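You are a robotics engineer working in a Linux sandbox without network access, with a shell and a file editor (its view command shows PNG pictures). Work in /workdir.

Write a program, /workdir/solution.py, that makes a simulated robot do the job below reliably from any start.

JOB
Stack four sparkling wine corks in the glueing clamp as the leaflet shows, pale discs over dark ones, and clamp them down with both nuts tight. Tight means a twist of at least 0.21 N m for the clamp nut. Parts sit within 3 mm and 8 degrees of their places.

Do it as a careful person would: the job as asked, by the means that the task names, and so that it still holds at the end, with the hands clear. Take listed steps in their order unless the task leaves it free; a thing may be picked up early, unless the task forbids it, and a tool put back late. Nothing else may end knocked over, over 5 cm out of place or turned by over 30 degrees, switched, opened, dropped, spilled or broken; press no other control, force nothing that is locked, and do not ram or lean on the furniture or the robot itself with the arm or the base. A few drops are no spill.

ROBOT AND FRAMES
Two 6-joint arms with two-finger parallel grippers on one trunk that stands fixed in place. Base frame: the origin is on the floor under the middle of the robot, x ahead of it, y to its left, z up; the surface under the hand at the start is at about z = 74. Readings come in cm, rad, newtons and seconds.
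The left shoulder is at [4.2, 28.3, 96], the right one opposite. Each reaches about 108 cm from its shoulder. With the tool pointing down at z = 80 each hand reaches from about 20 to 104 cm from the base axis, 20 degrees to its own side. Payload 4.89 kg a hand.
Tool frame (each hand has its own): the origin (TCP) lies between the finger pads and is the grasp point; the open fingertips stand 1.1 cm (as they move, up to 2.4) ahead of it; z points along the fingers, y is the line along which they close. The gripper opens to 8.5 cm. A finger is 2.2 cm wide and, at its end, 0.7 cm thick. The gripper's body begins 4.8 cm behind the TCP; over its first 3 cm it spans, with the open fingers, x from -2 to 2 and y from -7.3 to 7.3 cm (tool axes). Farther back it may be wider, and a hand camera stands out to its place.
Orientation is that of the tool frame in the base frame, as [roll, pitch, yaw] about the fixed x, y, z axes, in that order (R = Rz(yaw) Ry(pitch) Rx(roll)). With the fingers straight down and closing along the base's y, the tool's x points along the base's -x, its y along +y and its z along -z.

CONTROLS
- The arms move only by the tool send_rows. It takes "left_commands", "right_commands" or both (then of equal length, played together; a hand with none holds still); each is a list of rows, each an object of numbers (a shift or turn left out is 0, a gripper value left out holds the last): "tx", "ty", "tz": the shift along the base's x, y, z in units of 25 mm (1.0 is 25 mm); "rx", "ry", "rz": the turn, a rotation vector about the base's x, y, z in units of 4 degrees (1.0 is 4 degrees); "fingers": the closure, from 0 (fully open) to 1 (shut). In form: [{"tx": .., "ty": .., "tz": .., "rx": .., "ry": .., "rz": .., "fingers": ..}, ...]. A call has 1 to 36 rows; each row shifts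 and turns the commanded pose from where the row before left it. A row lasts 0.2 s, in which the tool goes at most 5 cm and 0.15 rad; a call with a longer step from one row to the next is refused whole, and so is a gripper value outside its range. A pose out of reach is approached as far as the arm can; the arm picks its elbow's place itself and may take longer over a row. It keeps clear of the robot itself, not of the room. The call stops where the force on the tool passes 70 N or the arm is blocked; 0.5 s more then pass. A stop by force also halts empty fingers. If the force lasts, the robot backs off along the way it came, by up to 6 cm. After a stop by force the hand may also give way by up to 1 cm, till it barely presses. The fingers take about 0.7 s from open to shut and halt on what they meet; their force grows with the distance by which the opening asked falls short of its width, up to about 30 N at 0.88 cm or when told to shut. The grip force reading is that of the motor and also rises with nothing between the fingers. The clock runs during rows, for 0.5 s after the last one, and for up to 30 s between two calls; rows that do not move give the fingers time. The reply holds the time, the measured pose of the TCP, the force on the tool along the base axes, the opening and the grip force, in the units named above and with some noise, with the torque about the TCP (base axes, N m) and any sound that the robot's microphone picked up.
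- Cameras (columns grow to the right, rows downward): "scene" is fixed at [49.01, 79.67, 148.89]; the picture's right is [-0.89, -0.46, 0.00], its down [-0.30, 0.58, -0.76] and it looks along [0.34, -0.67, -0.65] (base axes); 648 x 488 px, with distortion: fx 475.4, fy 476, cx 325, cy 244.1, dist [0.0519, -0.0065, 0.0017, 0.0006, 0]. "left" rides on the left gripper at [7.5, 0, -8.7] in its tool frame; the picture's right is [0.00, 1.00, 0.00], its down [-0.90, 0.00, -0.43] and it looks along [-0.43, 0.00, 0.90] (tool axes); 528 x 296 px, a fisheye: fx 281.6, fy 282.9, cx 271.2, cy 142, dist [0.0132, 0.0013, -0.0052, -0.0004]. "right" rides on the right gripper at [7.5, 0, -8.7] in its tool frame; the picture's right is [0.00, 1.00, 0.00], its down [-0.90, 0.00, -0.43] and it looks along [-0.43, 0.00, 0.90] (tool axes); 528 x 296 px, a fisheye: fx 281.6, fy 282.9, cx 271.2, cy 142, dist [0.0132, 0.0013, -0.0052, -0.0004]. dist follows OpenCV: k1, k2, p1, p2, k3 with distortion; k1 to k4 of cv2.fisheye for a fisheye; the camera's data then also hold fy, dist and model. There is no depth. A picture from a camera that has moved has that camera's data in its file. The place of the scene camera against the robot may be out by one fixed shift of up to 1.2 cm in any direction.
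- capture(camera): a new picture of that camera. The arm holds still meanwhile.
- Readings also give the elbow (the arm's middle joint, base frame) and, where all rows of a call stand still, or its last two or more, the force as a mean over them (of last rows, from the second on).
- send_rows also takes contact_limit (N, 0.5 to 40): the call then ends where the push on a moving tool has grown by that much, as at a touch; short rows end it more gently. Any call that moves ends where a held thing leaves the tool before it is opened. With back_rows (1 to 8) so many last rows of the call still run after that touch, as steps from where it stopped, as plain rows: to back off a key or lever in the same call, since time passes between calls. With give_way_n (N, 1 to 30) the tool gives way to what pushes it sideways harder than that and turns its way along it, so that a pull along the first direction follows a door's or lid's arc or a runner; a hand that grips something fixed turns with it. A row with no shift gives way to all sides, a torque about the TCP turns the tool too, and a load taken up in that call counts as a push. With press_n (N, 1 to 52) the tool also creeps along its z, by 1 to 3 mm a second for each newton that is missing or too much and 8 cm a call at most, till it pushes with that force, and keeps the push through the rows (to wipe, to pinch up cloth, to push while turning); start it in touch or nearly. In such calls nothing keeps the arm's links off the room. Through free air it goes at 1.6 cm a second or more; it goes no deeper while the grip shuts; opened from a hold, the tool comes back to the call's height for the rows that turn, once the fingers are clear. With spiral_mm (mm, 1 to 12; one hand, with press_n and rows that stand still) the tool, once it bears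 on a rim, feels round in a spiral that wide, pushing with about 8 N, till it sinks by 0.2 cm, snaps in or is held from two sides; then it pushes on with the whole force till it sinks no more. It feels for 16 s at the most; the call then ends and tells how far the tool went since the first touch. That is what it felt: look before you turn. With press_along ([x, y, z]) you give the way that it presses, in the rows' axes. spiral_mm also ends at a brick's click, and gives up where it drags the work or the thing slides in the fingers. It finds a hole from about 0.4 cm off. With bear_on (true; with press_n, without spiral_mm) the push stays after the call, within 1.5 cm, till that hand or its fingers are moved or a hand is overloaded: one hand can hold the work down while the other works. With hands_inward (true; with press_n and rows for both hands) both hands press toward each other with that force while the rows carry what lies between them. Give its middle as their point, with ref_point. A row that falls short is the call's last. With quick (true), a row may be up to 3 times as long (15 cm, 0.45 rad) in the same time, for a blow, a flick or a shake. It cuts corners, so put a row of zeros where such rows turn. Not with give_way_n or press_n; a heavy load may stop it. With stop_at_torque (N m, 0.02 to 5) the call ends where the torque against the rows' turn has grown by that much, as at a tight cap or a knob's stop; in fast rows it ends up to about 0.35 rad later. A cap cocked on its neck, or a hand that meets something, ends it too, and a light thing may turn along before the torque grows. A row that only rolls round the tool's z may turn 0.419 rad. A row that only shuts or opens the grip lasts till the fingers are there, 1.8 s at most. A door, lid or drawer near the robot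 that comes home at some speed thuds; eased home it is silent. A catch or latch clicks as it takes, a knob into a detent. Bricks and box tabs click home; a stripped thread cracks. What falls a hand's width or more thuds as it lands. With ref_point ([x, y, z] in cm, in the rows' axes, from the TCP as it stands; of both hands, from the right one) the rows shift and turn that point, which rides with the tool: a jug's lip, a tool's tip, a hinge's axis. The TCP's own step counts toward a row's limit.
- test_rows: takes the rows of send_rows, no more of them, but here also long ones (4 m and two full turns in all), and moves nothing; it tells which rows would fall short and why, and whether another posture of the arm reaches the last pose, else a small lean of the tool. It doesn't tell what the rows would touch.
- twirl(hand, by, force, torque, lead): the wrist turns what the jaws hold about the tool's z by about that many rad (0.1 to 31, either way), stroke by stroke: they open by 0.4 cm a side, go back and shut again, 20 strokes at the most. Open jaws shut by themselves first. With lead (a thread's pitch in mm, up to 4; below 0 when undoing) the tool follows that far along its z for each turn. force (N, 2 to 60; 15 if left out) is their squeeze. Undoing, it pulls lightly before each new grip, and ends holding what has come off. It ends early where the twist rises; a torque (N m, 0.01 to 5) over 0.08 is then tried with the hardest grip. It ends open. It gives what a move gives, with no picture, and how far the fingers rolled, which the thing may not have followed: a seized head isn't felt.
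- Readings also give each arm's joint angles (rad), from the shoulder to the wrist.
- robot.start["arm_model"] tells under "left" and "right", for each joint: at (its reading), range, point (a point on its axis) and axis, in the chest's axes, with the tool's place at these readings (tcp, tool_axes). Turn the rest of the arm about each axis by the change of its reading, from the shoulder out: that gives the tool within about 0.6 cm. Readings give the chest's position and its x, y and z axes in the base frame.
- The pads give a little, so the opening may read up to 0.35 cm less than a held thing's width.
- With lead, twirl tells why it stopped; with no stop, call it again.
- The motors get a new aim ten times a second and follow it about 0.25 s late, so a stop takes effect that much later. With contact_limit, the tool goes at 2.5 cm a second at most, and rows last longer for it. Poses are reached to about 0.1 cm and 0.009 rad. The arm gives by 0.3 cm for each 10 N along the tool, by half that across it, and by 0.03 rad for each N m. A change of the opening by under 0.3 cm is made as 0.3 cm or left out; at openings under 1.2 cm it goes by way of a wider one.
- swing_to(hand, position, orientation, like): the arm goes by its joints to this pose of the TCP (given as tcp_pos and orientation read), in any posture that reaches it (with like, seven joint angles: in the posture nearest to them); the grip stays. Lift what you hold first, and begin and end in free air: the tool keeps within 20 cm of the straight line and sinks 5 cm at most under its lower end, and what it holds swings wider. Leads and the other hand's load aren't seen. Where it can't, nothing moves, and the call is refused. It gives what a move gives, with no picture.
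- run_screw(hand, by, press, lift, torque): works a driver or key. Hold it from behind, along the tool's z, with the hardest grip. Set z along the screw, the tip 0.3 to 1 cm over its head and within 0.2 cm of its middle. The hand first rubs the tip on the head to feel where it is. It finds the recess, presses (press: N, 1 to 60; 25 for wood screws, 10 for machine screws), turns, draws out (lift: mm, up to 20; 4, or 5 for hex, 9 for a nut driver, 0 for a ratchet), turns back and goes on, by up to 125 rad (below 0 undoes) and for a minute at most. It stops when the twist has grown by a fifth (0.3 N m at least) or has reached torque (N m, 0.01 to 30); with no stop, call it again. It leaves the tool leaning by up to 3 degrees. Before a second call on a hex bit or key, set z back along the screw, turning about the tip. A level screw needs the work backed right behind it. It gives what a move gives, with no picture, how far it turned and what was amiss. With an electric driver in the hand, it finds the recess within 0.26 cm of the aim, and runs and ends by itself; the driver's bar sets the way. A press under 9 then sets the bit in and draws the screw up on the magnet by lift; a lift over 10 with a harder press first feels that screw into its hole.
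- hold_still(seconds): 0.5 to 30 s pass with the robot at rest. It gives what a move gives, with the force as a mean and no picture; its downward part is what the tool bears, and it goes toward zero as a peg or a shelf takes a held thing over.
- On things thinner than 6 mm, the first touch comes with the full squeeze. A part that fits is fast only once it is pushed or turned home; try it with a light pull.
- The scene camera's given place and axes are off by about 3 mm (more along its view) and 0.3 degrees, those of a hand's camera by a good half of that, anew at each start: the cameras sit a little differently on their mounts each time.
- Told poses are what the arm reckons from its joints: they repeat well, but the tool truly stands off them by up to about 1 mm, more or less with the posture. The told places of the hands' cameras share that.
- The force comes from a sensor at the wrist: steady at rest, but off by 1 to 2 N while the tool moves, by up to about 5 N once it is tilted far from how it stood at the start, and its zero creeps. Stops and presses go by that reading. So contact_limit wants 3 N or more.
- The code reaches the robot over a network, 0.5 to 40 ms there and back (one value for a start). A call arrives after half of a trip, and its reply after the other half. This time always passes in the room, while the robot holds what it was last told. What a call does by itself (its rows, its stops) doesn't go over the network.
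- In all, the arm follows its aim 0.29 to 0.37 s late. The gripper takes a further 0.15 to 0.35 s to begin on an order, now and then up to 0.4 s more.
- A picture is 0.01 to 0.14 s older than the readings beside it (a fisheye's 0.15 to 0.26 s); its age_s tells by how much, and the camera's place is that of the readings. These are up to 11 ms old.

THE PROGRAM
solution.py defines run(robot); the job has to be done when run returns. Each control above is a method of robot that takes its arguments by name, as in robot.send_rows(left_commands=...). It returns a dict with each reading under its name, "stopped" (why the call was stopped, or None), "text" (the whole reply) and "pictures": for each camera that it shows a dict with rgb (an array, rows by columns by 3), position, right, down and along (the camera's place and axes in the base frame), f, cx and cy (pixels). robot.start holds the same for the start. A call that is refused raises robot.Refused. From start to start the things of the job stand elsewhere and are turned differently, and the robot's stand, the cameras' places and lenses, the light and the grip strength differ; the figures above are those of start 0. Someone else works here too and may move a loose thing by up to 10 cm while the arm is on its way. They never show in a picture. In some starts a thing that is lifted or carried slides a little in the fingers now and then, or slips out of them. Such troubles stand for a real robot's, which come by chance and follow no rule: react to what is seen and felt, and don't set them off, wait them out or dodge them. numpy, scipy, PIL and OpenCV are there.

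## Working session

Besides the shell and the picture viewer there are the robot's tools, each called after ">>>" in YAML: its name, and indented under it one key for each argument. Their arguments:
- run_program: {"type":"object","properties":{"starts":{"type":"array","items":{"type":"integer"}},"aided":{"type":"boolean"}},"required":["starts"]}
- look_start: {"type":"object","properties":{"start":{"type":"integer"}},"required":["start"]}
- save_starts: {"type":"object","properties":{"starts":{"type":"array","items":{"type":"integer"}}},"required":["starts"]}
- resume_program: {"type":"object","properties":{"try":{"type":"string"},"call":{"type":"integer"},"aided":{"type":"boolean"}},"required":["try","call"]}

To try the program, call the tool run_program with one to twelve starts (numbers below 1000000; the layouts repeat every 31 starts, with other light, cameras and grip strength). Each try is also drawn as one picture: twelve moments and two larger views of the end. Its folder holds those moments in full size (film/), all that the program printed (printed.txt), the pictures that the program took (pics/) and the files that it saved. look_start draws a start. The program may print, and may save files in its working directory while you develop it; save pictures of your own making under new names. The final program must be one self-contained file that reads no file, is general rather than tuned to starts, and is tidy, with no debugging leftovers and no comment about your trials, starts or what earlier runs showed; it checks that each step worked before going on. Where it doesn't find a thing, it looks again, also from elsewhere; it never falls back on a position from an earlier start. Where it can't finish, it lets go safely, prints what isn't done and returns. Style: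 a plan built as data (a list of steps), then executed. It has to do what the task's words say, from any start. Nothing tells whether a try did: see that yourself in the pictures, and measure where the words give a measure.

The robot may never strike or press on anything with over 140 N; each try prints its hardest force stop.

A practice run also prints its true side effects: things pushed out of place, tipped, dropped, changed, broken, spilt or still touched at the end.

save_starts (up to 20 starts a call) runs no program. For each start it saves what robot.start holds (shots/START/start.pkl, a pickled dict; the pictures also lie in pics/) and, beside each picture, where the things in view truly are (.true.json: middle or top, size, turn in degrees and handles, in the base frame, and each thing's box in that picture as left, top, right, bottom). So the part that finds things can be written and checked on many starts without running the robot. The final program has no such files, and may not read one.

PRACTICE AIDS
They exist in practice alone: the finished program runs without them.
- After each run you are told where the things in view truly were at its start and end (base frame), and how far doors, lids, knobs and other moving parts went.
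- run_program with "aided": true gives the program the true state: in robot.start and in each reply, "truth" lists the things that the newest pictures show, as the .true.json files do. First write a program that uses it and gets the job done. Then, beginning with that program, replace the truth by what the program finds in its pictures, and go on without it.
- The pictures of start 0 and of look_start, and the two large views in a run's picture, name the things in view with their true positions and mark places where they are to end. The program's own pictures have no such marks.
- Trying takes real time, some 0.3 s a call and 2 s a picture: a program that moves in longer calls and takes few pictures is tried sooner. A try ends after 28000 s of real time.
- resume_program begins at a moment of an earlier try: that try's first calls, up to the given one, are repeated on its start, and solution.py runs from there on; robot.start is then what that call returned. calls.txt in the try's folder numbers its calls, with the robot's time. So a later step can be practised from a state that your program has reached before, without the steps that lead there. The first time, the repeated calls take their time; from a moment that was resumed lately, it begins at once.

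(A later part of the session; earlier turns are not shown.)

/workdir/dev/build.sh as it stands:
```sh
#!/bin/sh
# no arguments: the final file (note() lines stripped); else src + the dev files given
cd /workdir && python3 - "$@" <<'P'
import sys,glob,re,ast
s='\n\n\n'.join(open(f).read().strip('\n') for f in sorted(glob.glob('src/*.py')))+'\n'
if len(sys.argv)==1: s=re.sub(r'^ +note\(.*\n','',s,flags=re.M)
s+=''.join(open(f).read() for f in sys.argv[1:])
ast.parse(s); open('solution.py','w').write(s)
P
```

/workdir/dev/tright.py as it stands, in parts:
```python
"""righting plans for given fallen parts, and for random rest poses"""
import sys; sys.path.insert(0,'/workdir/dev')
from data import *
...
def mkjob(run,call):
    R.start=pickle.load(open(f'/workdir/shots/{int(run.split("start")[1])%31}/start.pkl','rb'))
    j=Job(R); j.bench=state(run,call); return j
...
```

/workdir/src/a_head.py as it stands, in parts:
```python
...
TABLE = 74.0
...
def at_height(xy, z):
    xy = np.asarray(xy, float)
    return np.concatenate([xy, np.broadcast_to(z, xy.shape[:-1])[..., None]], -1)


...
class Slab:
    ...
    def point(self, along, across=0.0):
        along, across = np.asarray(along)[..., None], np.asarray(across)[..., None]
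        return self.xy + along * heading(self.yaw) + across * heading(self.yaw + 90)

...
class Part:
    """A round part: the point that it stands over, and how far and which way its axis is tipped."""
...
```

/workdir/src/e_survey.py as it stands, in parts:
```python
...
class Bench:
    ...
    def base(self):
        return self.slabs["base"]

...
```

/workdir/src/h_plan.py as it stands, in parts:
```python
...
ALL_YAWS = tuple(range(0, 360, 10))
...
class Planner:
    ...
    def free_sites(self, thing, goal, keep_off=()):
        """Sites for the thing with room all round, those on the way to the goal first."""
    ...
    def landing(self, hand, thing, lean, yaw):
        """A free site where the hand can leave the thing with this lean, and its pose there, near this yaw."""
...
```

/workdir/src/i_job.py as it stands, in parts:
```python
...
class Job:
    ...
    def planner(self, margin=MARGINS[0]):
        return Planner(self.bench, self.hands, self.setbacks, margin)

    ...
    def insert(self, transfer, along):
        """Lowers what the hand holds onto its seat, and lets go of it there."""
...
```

```bash
cd /workdir && grep -B7 -A1 "left the tool" runs/030_start72/log.txt | grep -v -E "shot|slide" | cut -c1-190 | tail -18; echo; grep -B6 "left the tool" runs/030_start64/log.txt runs/030_start67/log.txt -h | grep -v shot | cut -c1-190; echo; grep -B5 "met something" runs/030_start62/log.txt | cut -c1-190; echo; grep -B3 "did not shut on the nut" runs/030_start64/log.txt | cut -c1-190; ls runs/030_start75/pics | tail -3
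```

```text
  #50 t114.8 r grip<bring_within_reach<perform<perform_ 1r  [92.26, -1.28, 81.05] y37.3 l22.0 F[-1.5, 3.6, 0.0] g21.2 w0.76
TROUBLE the part slipped out of the fingers
--
NOTE slab bar 1 1.0 [64.91 13.14] 83.03 [ 0.08 -0.01]
  #494 t1067.2 l move<travel<go<take 14r  [64.82, 13.17, 82.58] y-96.9 l-0.1 F[-0.3, -0.4, 1.3] g0.0 w4.12
NOTE slab bar 2 1.0 [64.84 13.15] 83.22 [-0.07  0.01]
  #496 t1070.7 l feel<take<take_<fetch 14r contact_limit=6.0 [64.83, 13.17, 76.57] y-97.3 l-0.1 F[0.5, -0.2, 0.8] g0.1 w4.12
  #497 t1072.0 l grip<hold<take<take_ 1r  [64.82, 13.17, 76.57] y-97.3 l-0.1 F[0.3, -0.6, 0.8] g21.2 w3.0
  #498 t1073.3 l move<take<take_<fetch 4r  [64.85, 13.16, 82.57] y-96.9 l0.0 F[0.1, -0.5, 0.0] g11.9 w0.0 STOP stopped in row 4 (left hand): the held thing left the tool; 
TROUBLE the part slipped out of the fingers
--
NOTE slab bar 1 1.0 [65.21 13.11] 81.52 [ 0.09 -0.01]
  #538 t1140.2 l move<travel<go<take 14r  [65.19, 13.15, 82.45] y-98.4 l-0.3 F[0.2, -0.4, 0.9] g0.1 w4.08
NOTE slab bar 2 1.0 [65.1  13.12] 81.49 [-0.11  0.01]
  #540 t1143.8 l feel<take<take_<fetch 14r contact_limit=6.0 [65.14, 13.13, 76.5] y-98.9 l0.2 F[0.2, -0.1, 0.6] g0.0 w4.08
  #541 t1145.1 l grip<hold<take<take_ 1r  [65.14, 13.13, 76.49] y-98.8 l0.2 F[-0.1, -0.2, 0.6] g20.8 w3.0
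  #542 t1146.1 l move<take<take_<fetch 4r  [65.01, 13.17, 82.53] y-98.4 l-0.2 F[0.5, -0.7, -0.1] g13.2 w0.0 STOP stopped in row 4 (left hand): the held thing left the tool; 
TROUBLE the part slipped out of the fingers

  #421 t939.4 l lift<back_out<sits<install 2r  [88.1, 14.0, 88.32] y78.5 l-0.1 F[-0.7, 0.2, -0.7] g0.0 w5.54
  #422 t940.6 l move<lift<back_out<sits 3r  [88.13, 13.99, 88.41] y78.5 l0.1 F[-1.1, 0.2, -1.0] g0.1 w5.54
  #423 t944.9 l move<travel<go<take 17r  [42.0, 45.96, 102.05] y0.4 l0.1 F[-0.5, 0.2, -0.6] g0.1 w5.54
  #424 t949.4 r move<travel<go<take 19r  [88.58, -23.55, 82.6] y-123.6 l15.2 F[-1.1, 0.8, -0.1] g0.1 w4.13
  #425 t953.0 r feel<take<take_<shift 15r contact_limit=6.0 [88.63, -23.5, 76.71] y-123.6 l15.2 F[-1.1, 1.1, 0.5] g0.2 w4.13
  #426 t954.5 r grip<hold<take<take_ 1r  [88.63, -23.5, 76.72] y-123.6 l15.2 F[-1.1, 1.2, 0.7] g31.0 w3.04
  #427 t955.9 r move<take<take_<shift 4r  [88.61, -23.48, 82.66] y-123.6 l14.8 F[-1.0, 1.0, -0.3] g18.7 w0.0 STOP stopped in row 4 (right hand): the held thing left the tool;
--
STEP set a nut on stud 2 call 592
  #593 t1250.1 l move<travel<go<take 10r  [99.9, 16.76, 82.74] y0.2 l20.2 F[1.1, 0.4, 1.1] g0.0 w4.08
NOTE part nut 0.82 1.0 0.76 [-0.03  0.16]
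  #595 t1253.8 l feel<take<take_<fetch 15r contact_limit=6.0 [99.92, 16.94, 76.78] y-0.3 l20.2 F[1.1, 0.0, 1.1] g0.1 w4.08
  #596 t1255.1 l grip<hold<take<take_ 1r  [99.92, 16.95, 76.78] y-0.3 l20.2 F[1.1, 0.1, 1.1] g28.2 w3.04
  #597 t1256.4 l move<take<take_<fetch 4r  [99.91, 16.87, 82.76] y0.2 l19.8 F[0.8, 0.0, 0.2] g17.5 w0.0 STOP stopped in row 4 (left hand): the held thing left the tool; 

NOTE slab bar 1 1.0 [67.09  8.38] 81.82 [ 0.07 -0.01]
  #551 t1221.2 l move<travel<go<take 14r  [67.0, 8.42, 82.45] y81.9 l0.0 F[-0.7, 0.3, -0.3] g0.1 w4.09
  #552 shot 137 left look<slab_seen<slab_below<take
NOTE slab bar 2 1.0 [67.03  8.39] 81.64 [-0.07  0.01]
  #553 t1224.6 l feel<take<take_<fetch 14r contact_limit=6.0 [67.03, 8.41, 77.41] y81.9 l0.0 F[-0.7, 0.6, 0.9] g0.4 w4.12 STOP stopped in row 14 (left hand): the force on the tool changed
TROUBLE the fingers met something on their way down to the bar

NOTE part nut 0.62 1.0 0.62 [-0.44 -0.03]
  #674 t1435.9 l feel<take<take_<fetch 15r contact_limit=6.0 [77.59, 39.96, 76.76] y10.0 l33.9 F[-0.1, 0.0, -1.3] g0.1 w4.13
  #675 t1437.6 l grip<hold<take<take_ 1r  [77.58, 39.97, 77.2] y9.5 l34.3 F[-2.2, -0.2, 5.9] g21.1 w0.0
TROUBLE the fingers did not shut on the nut
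803_right.png
805_right.json
805_right.png
```

```bash
cd /workdir && sh dev/build.sh && cat > tmp/t3.py <<'E'
import sys; sys.path.insert(0,'/workdir/dev')
from tright import *
j=mkjob('030_start66',9999); b=j.bench; P=j.planner(); h=j.hands[0]
t=Part('body',at_height(b.base.point(-2.8),TABLE),90)
print(P.landing(h,t,0,95))
S=list(P.free_sites(t,np.array([80,16.8]))); print(len(S),[ (i,s.thing.xy) for i,s in enumerate(S) if P.grasps(h,replace(s,yaws=ALL_YAWS),0)][:3])
E
python tmp/t3.py; python - <<'E'
import cv2,glob,numpy as np
f=sorted(glob.glob('/workdir/runs/030_start75/pics/*.png'))[-8:]
im=[cv2.imread(x) for x in f]; cv2.imwrite('/workdir/tmp/m.png',np.vstack([np.hstack(im[0:2]),np.hstack(im[3:5])]))
E
```

```text
(Site(thing=Part(kind='body', p=array([84.5, 63. , 74. ]), tilt=90, yaw=0.0), rise=6.0, yaws=(0, 10, 20, 30, 40, 50, 60, 70, 80, 90, 100, 110, 120, 130, 140, 150, 160, 170, 180, 190, 200, 210, 220, 230, 240, 250, 260, 270, 280, 290, 300, 310, 320, 330, 340, 350), without=(Part(kind='body', p=array([84.5, 63. , 74. ]), tilt=90, yaw=0.0),), floor=np.float64(74.0), aside=0.0), Pose(p=array([84.5 , 63.  , 76.42]), yaw=np.float64(90.0), lean=0))
76 [(50, array([84.5, 63. ])), (52, array([87., 63.])), (53, array([89.5, 63. ]))]
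```

View /workdir/tmp/m.png

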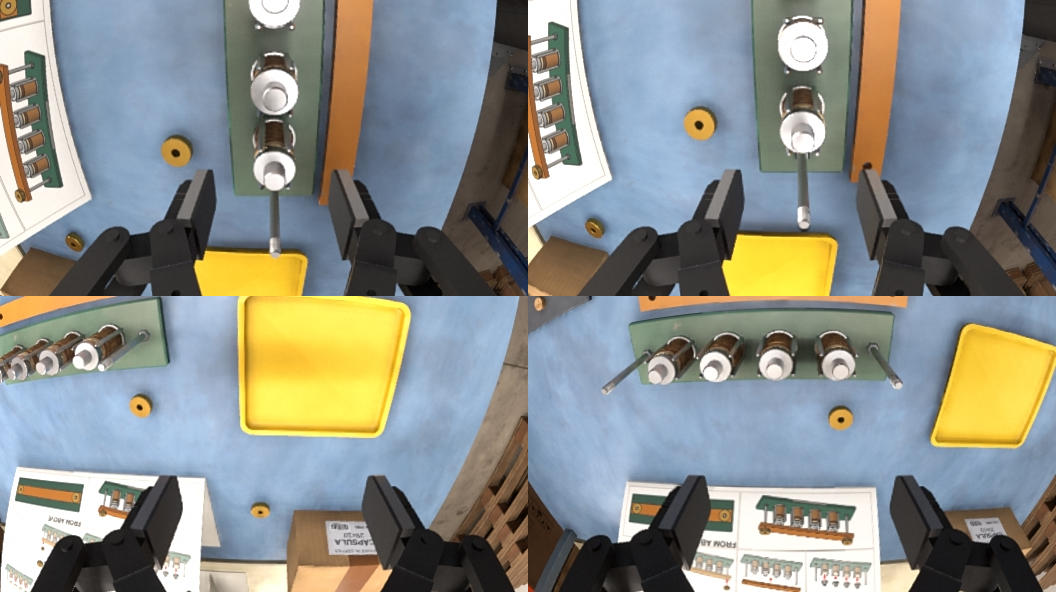

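```bash
cd /workdir && wc -l src/* && cat dev/build.sh && cat dev/ed.py
```

```text
  242 src/a_head.py
  119 src/b_tool.py
   89 src/c_view.py
   97 src/d_fit.py
  326 src/e_survey.py
  153 src/f_reach.py
  173 src/g_hand.py
  325 src/h_plan.py
  433 src/i_job.py
 1957 total
#!/bin/sh
# no arguments: the final file (note() lines stripped); else src + the dev files given
cd /workdir && python3 - "$@" <<'P'
import sys,glob,re,ast
s='\n\n\n'.join(open(f).read().strip('\n') for f in sorted(glob.glob('src/*.py')))+'\n'
if len(sys.argv)==1: s=re.sub(r'^ +note\(.*\n','',s,flags=re.M)
s+=''.join(open(f).read() for f in sys.argv[1:])
ast.parse(s); open('solution.py','w').write(s)
P
def sub(f,a,b,c=1):
    f='/workdir/src/'+f.removesuffix('.py')+'.py' if '/' not in f else f
    s=open(f).read(); assert a in s,(f,a); open(f,'w').write(s.replace(a,b) if c==0 else s.replace(a,b,c))
def between(f,a,b,new):
    f='/workdir/src/'+f.removesuffix('.py')+'.py' if '/' not in f else f
    s=open(f).read(); i=s.index(a); j=s.index(b,i) if b else len(s); open(f,'w').write(s[:i]+new+s[j:])
```

```bash
cd /workdir && cat src/a_head* src/b_tool*
```

```text
"""Stack four sparkling wine corks in the glueing clamp and clamp them down.

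Lengths are in cm and angles in degrees, all in the robot's base frame.
"""
import contextlib
import copy
import itertools
import math
from dataclasses import dataclass, replace
from functools import cached_property, lru_cache, partial

import cv2
import numpy as np
from scipy import ndimage, optimize
from scipy.spatial.transform import Rotation

# ---------------------------------------------------------------- the things

TABLE = 74.0
UP = np.array([0.0, 0.0, 1.0])

# Length, width and height of the flat things.
SLAB_SIZE = {"base": (30.0, 8.0, 1.0), "bar": (29.2, 3.0, 1.2),
             "cork tray": (19.0, 18.0, 1.5), "disc tray": (23.2, 12.6, 1.0)}
CORK_TRAY_FLOOR = TABLE + 0.4
PEDESTAL_TOP = TABLE + 1.8
PEDESTAL_RADIUS = 0.75

# The clamp: places along its base, and heights.
CAGES = (-8.4, -2.8, 2.8, 8.4)
STUDS = (-12.8, 12.8)
PLACES = {**dict.fromkeys(("body", "dark disc", "pale disc", "pad"), CAGES[::-1]), "bar": (0.0,), "nut": STUDS[::-1]}
PIN_OFFSET = (1.56, 0.98)
PIN_TOP = TABLE + 7.2
STUD_TOP = TABLE + 11.0
SEAT = {"body": TABLE + 1.4, "dark disc": TABLE + 5.0, "pale disc": TABLE + 5.6, "pad": TABLE + 6.2,
        "bar": TABLE + 8.6, "nut": TABLE + 9.8}
NUT_START = SEAT["nut"] + 0.62

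# The round parts. A rim is a radius, a height and the way that its face looks.
RADIUS = 1.5
BOSS_RADIUS = 0.7
FLANGE = 0.9
SHINY = ("pad", "nut")
HEIGHT = {"body": 3.6, "dark disc": 0.6, "pale disc": 0.6, "pad": 2.4, "nut": 1.4}
RIMS = {kind: [(RADIUS, height, 1), (RADIUS, 0.0, -1)] for kind, height in HEIGHT.items()}
RIMS["pad"] = [(RADIUS, FLANGE, 1), (RADIUS, 0.0, -1), (BOSS_RADIUS, HEIGHT["pad"], 1)]
RIMS["nut"].append((0.43, HEIGHT["nut"], 1))
FLANKS = {kind: [(RADIUS, 0.0, rims[0][1])] for kind, rims in RIMS.items()}
FLANKS["pad"].append((BOSS_RADIUS, FLANGE, HEIGHT["pad"]))

# The tilts at which a fallen part comes to rest: leaning on something, on its side, or upside down.
REST_TILTS = {"body": (20, 60, 90), "dark disc": (20, 38, 56), "pale disc": (20, 38, 56), "pad": (22, 118, 180),
              "nut": (22, 90)}


class Trouble(Exception):
    """A step that did not work out."""


def heading(degrees):
    """The level unit vector that points this way."""
    return np.array([math.cos(math.radians(degrees)), math.sin(math.radians(degrees))])


def bearing(vector):
    return math.degrees(math.atan2(vector[1], vector[0]))


def wrap(degrees, period=360.0):
    return (degrees + period / 2) % period - period / 2


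def at_height(xy, z):
    xy = np.asarray(xy, float)
    return np.concatenate([xy, np.broadcast_to(z, xy.shape[:-1])[..., None]], -1)


def distance(a, b):
    return float(np.linalg.norm(np.asarray(a)[:2] - np.asarray(b)[:2]))


def unit(vectors):
    return vectors / (np.linalg.norm(vectors, axis=-1, keepdims=True) + 1e-12)


def circle(radius, count):
    angle = np.arange(count) * 2 * math.pi / count
    return radius * np.stack([np.cos(angle), np.sin(angle)], -1)


def square(half, step):
    """The points of a square grid round the origin."""
    line = step * np.arange(-round(half / step), round(half / step) + 1)
    return np.stack(np.meshgrid(line, line, indexing="ij"), -1)


def box_points(boxes, spacing):
    """Points that fill these boxes (each given by its x, y and z ranges), their faces included."""
    grids = [np.meshgrid(*(np.linspace(low, high, 1 + math.ceil((high - low) / spacing)) for low, high in box))
             for box in boxes]
    return np.concatenate([np.stack(grid, -1).reshape(-1, 3) for grid in grids])


@dataclass(eq=False)
class Slab:
    """A rectangular thing that lies flat."""
    kind: str
    xy: np.ndarray
    yaw: float
    foot: float = TABLE
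    tilt = 0.0
    has_yaw = True

    @property
    def size(self):
        return SLAB_SIZE[self.kind]

    @property
    def top(self):
        return self.foot + self.size[2]

    def point(self, along, across=0.0):
        along, across = np.asarray(along)[..., None], np.asarray(across)[..., None]
        return self.xy + along * heading(self.yaw) + across * heading(self.yaw + 90)

    def local(self, xy):
        offset = np.asarray(xy) - self.xy
        return offset @ heading(self.yaw), offset @ heading(self.yaw + 90)

    def outside(self, xy):
        """How far these points lie outside the outline; below zero within it."""
        along, across = self.local(xy)
        return np.maximum(np.abs(along) - self.size[0] / 2, np.abs(across) - self.size[1] / 2)

    def moved(self, change):
        return replace(self, xy=self.xy + change[:2], yaw=self.yaw + change[2])

    def way_to(self, other, count):
        change = np.array([*(other.xy - self.xy), other.yaw - self.yaw])
        return [self.moved(change * share) for share in np.linspace(0.0, 1.0, count)]

    def body(self):
        """Points all over its faces."""
        local = box_points([[(-size / 2, size / 2) for size in self.size]], 0.6)
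        return at_height(self.point(local[:, 0], local[:, 1]), local[:, 2] + (self.foot + self.top) / 2)

    def edges(self, eye):
        """Points on the outline as it is seen from there, and the edge's direction at each."""
        points, directions = [], []
        for side in range(4):
            out, run = heading(self.yaw + 90 * side), heading(self.yaw + 90 * side + 90)
            middle, half = self.xy + out * self.size[side % 2] / 2, self.size[1 - side % 2] / 2 - 0.4
            line = middle + np.linspace(-half, half, 36 if side % 2 else 16)[:, None] * run
            points.append(at_height(line, self.foot if (eye[:2] - middle) @ out > 0 else self.top))
            directions.append(np.broadcast_to(at_height(run, 0.0), points[-1].shape))
        return np.concatenate(points), np.concatenate(directions)


@dataclass(eq=False)
class Part:
    """A round part: the point that it stands over, and how far and which way its axis is tipped."""
    kind: str
    p: np.ndarray
    tilt: float = 0.0
    yaw: float = 0.0

    @property
    def xy(self):
        return self.p[:2]

    @property
    def foot(self):
        return self.p[2]

    @property
    def top(self):
        return self.body()[:, 2].max()

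    @property
    def has_yaw(self):
        return self.tilt % 180 != 0

    @cached_property
    def axis(self):
        cosine, sine = heading(self.tilt)
        return at_height(sine * heading(self.yaw), cosine)

    @cached_property
    def middle(self):
        """The middle of its widest piece."""
        cosine, sine = heading(self.tilt)
        half = RIMS[self.kind][0][1] / 2
        return self.p + UP * max(radius * sine - (height - half) * cosine for radius, height, _ in RIMS[self.kind])

    def on_axis(self, height):
        return self.middle + np.multiply.outer(height - RIMS[self.kind][0][1] / 2, self.axis)

    def moved(self, change):
        return replace(self, p=self.p + at_height(change[:2], 0.0), yaw=self.yaw + sum(change[2:]))

    def spokes(self, count):
        """Unit vectors all round its axis."""
        level = at_height(heading(self.yaw + 90), 0.0)
        return circle(1.0, count) @ np.array([level, np.cross(self.axis, level)])

    def body(self):
        """Points round its rims."""
        return np.concatenate([self.on_axis(height) + radius * self.spokes(16)
                               for radius, height, _ in RIMS[self.kind]])

    def edges(self, eye):
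        """Points on the outlines that can be seen from there, and the outline's direction at each."""
        points, directions = [], []
        for radius, height, face in RIMS[self.kind]:
            out = self.spokes(round(32 * radius))
            sight = unit(eye - self.on_axis(height))
            shown = out[(face * self.axis @ sight > 0) | (out @ sight > 0.1)]
            points.append(self.on_axis(height) + radius * shown)
            directions.append(np.cross(self.axis, shown))
        if self.tilt:
            aside = unit(np.cross(self.axis, eye - self.middle))
            for (radius, low, high), side in itertools.product(FLANKS[self.kind], (-1, 1)):
                points.append(self.on_axis(np.arange(low + 0.1, high, 0.2)) + side * radius * aside)
                directions.append(np.broadcast_to(side * self.axis, points[-1].shape))
        points, directions = np.concatenate(points), np.concatenate(directions)
        shown = ~self.hides(points, eye)
        return points[shown], directions[shown]

    def hides(self, points, eye):
        """Which of these points lie behind its widest piece."""
        share = (self.middle - points) @ self.axis / ((eye - points) @ self.axis + 1e-9)
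        crossing = points + share[:, None] * (eye - points)
        return (share > 0) & (np.linalg.norm(crossing - self.middle, axis=-1) < RADIUS - 0.05)


def seated(base, kind, along):
    """A thing of this kind as it sits in the clamp; a nut as it sits at the start of its thread."""
    if kind == "bar":
        return replace(base, kind=kind, foot=SEAT[kind])
    return Part(kind, at_height(base.point(along), NUT_START if kind == "nut" else SEAT[kind]))


# ---------------------------------------------------------------- the hand

TOOL_LENGTH = 24.2
CAMERA_PLACE = np.array([7.5, 0.0, -8.7])
CAMERA_SIGHT = np.array([-0.43, 0.0, 0.9])
FULL_OPENING = 8.5


@dataclass(eq=False)
class Pose:
    """A place of the TCP. The tool leans about its closing axis, its tips toward yaw."""
    p: np.ndarray
    yaw: float = 0.0
    lean: float = 0.0

    @cached_property
    def axes(self):
        (x, y), (cosine, sine) = heading(self.yaw), heading(self.lean)
        return np.array([[-x * cosine, -y, x * sine], [-y * cosine, x, y * sine], [-sine, 0.0, -cosine]])

    @property
    def wrist(self):
        return self.p - TOOL_LENGTH * self.axes[:, 2]

    def shifted(self, xy=(0.0, 0.0), z=0.0):
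        return replace(self, p=self.p + at_height(xy, z))

    def at(self, z):
        return replace(self, p=at_height(self.p[:2], z))

    def toward(self, other, share):
        """A pose on the way to the other, on which the wrist goes straight as seen from above."""
        pose = Pose(self.p + share * (other.p - self.p), self.yaw + share * (other.yaw - self.yaw),
                    self.lean + share * (other.lean - self.lean))
        return pose.shifted((self.wrist + share * (other.wrist - self.wrist) - pose.wrist)[:2])

    def way_to(self, other, step):
        """The poses up to the other one, at most so far and 7.5 degrees apart."""
        turn = math.hypot(other.yaw - self.yaw, other.lean - self.lean)
        for count in itertools.count(max(1, math.ceil(turn / 7.5))):
            way = [self.toward(other, i / count) for i in range(count + 1)]
            if np.linalg.norm(np.diff([pose.p for pose in way], axis=0), axis=1).max() <= step:
                return way[1:]


def tip_length(opening):
    """How far the fingertips stand ahead of the TCP; they swing on links."""
    link = 5.715
    return 2.4 - link + math.sqrt(link ** 2 - (opening / 2 - 0.6) ** 2)


def hand_boxes(opening):
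    """The gripper with its cameras as boxes (x, y and z ranges) in the tool frame."""
    tip, half = tip_length(opening), opening / 2
    boxes = [((-2.0, 2.0), (-3.8, 3.8), (-10.0, -4.8)), ((-3.8, 3.8), (-4.2, 4.2), (-20.0, -10.0)),
             ((-5.7, -3.0), (-2.2, 2.2), (-12.0, -8.3)), ((3.8, 9.8), (-1.8, 1.8), (-12.0, -8.3))]
    for side in (-1, 1):
        for x, y, z in (((-1.1, 1.1), (half, half + 0.75), (tip - 1.0, tip)),
                        ((-1.1, 1.1), (half, half + 1.1), (tip - 4.2, tip - 1.0)),
                        ((-2.0, 2.0), (max(half - 1.0, 1.0), half + 3.2), (-5.0, tip - 4.2)),
                        ((-1.5, 1.5), (3.0, max(half + 3.2, 5.6 + half / 3)), (-6.4, -4.8)),
                        ((-1.5, 1.5), (3.0, 7.3), (-9.0, -6.4))):
            boxes.append((x, tuple(sorted((side * y[0], side * y[1]))), z))
    return boxes


@lru_cache
def hand_points(opening):
    return box_points(hand_boxes(opening), 0.9)


# For each kind: the width that is gripped, and above the foot the height of the grip and of the fingertips.
GRIP = {"body": (3.0, 2.6, 1.4), "dark disc": (3.0, 0.3, -0.7), "pale disc": (3.0, 0.3, -0.7),
        "pad": (1.45, 2.0, 1.0), "nut": (3.0, 1.1, 0.2), "bar": (3.0, 0.95, 0.2)}
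GRIP_PLAY = 1.1
GAUGE_OPENING = 5.5
MOUTH_GAP = 1.4

# How far the fingertips reach below the middle of a fallen part: as a rule, and where it lies against something.
BITES = (1.6, 0.8, 0.3)


def aimed(point, gap, yaw, lean):
    """The pose in which the hand's camera looks straight at this point from so far."""
    return Pose(point - Pose(point, yaw, lean).axes @ (CAMERA_PLACE + gap * CAMERA_SIGHT), yaw, lean)


def pinch(point, lowest, width, yaw, lean):
    """The pose that has this point between the fingers, with the fingertips down to that height.

    A point that is too low for the middle of leaning fingers comes to lie toward their lower edge.
    """
    (cosine, sine), bite = heading(abs(lean)), point[2] - lowest
    inset = 1.1 if 0.8 * bite >= 1.1 * sine else 0.8 * bite / sine
    place = [math.copysign(1.1 - inset, lean), 0.0, tip_length(width) - (bite - inset * sine) / cosine]
    return Pose(point - Pose(point, yaw, lean).axes @ place, yaw, lean)


def poke(xy, height, yaw, lean=0.0):
    """The pose in which the shut fingers end at this place, with their lower edge if they lean."""
    edge = np.array([1.1 * np.sign(round(lean)), 0.0, tip_length(0.0)])
    return Pose(at_height(xy, height) - Pose(UP, yaw, lean).axes @ edge, yaw, lean)


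def grip_width(thing, yaw):
    if thing.tilt:
        return round(2 * np.abs((thing.body()[:, :2] - thing.xy) @ heading(yaw + 90)).max(), 1)
    return GRIP[thing.kind][0]


def grasp(thing, yaw, lean, floor=-np.inf):
    """The pose in which the fingers hold this thing, their tips clear of the floor."""
    _, height, tips = GRIP[thing.kind]
    if thing.tilt:
        height = thing.middle[2] - thing.foot
        tips = max(0.15, height - BITES[0])
    lowest = max(thing.foot + tips, floor + 0.1)
    return pinch(at_height(thing.xy, thing.foot + height), lowest, grip_width(thing, yaw), yaw, lean)
```

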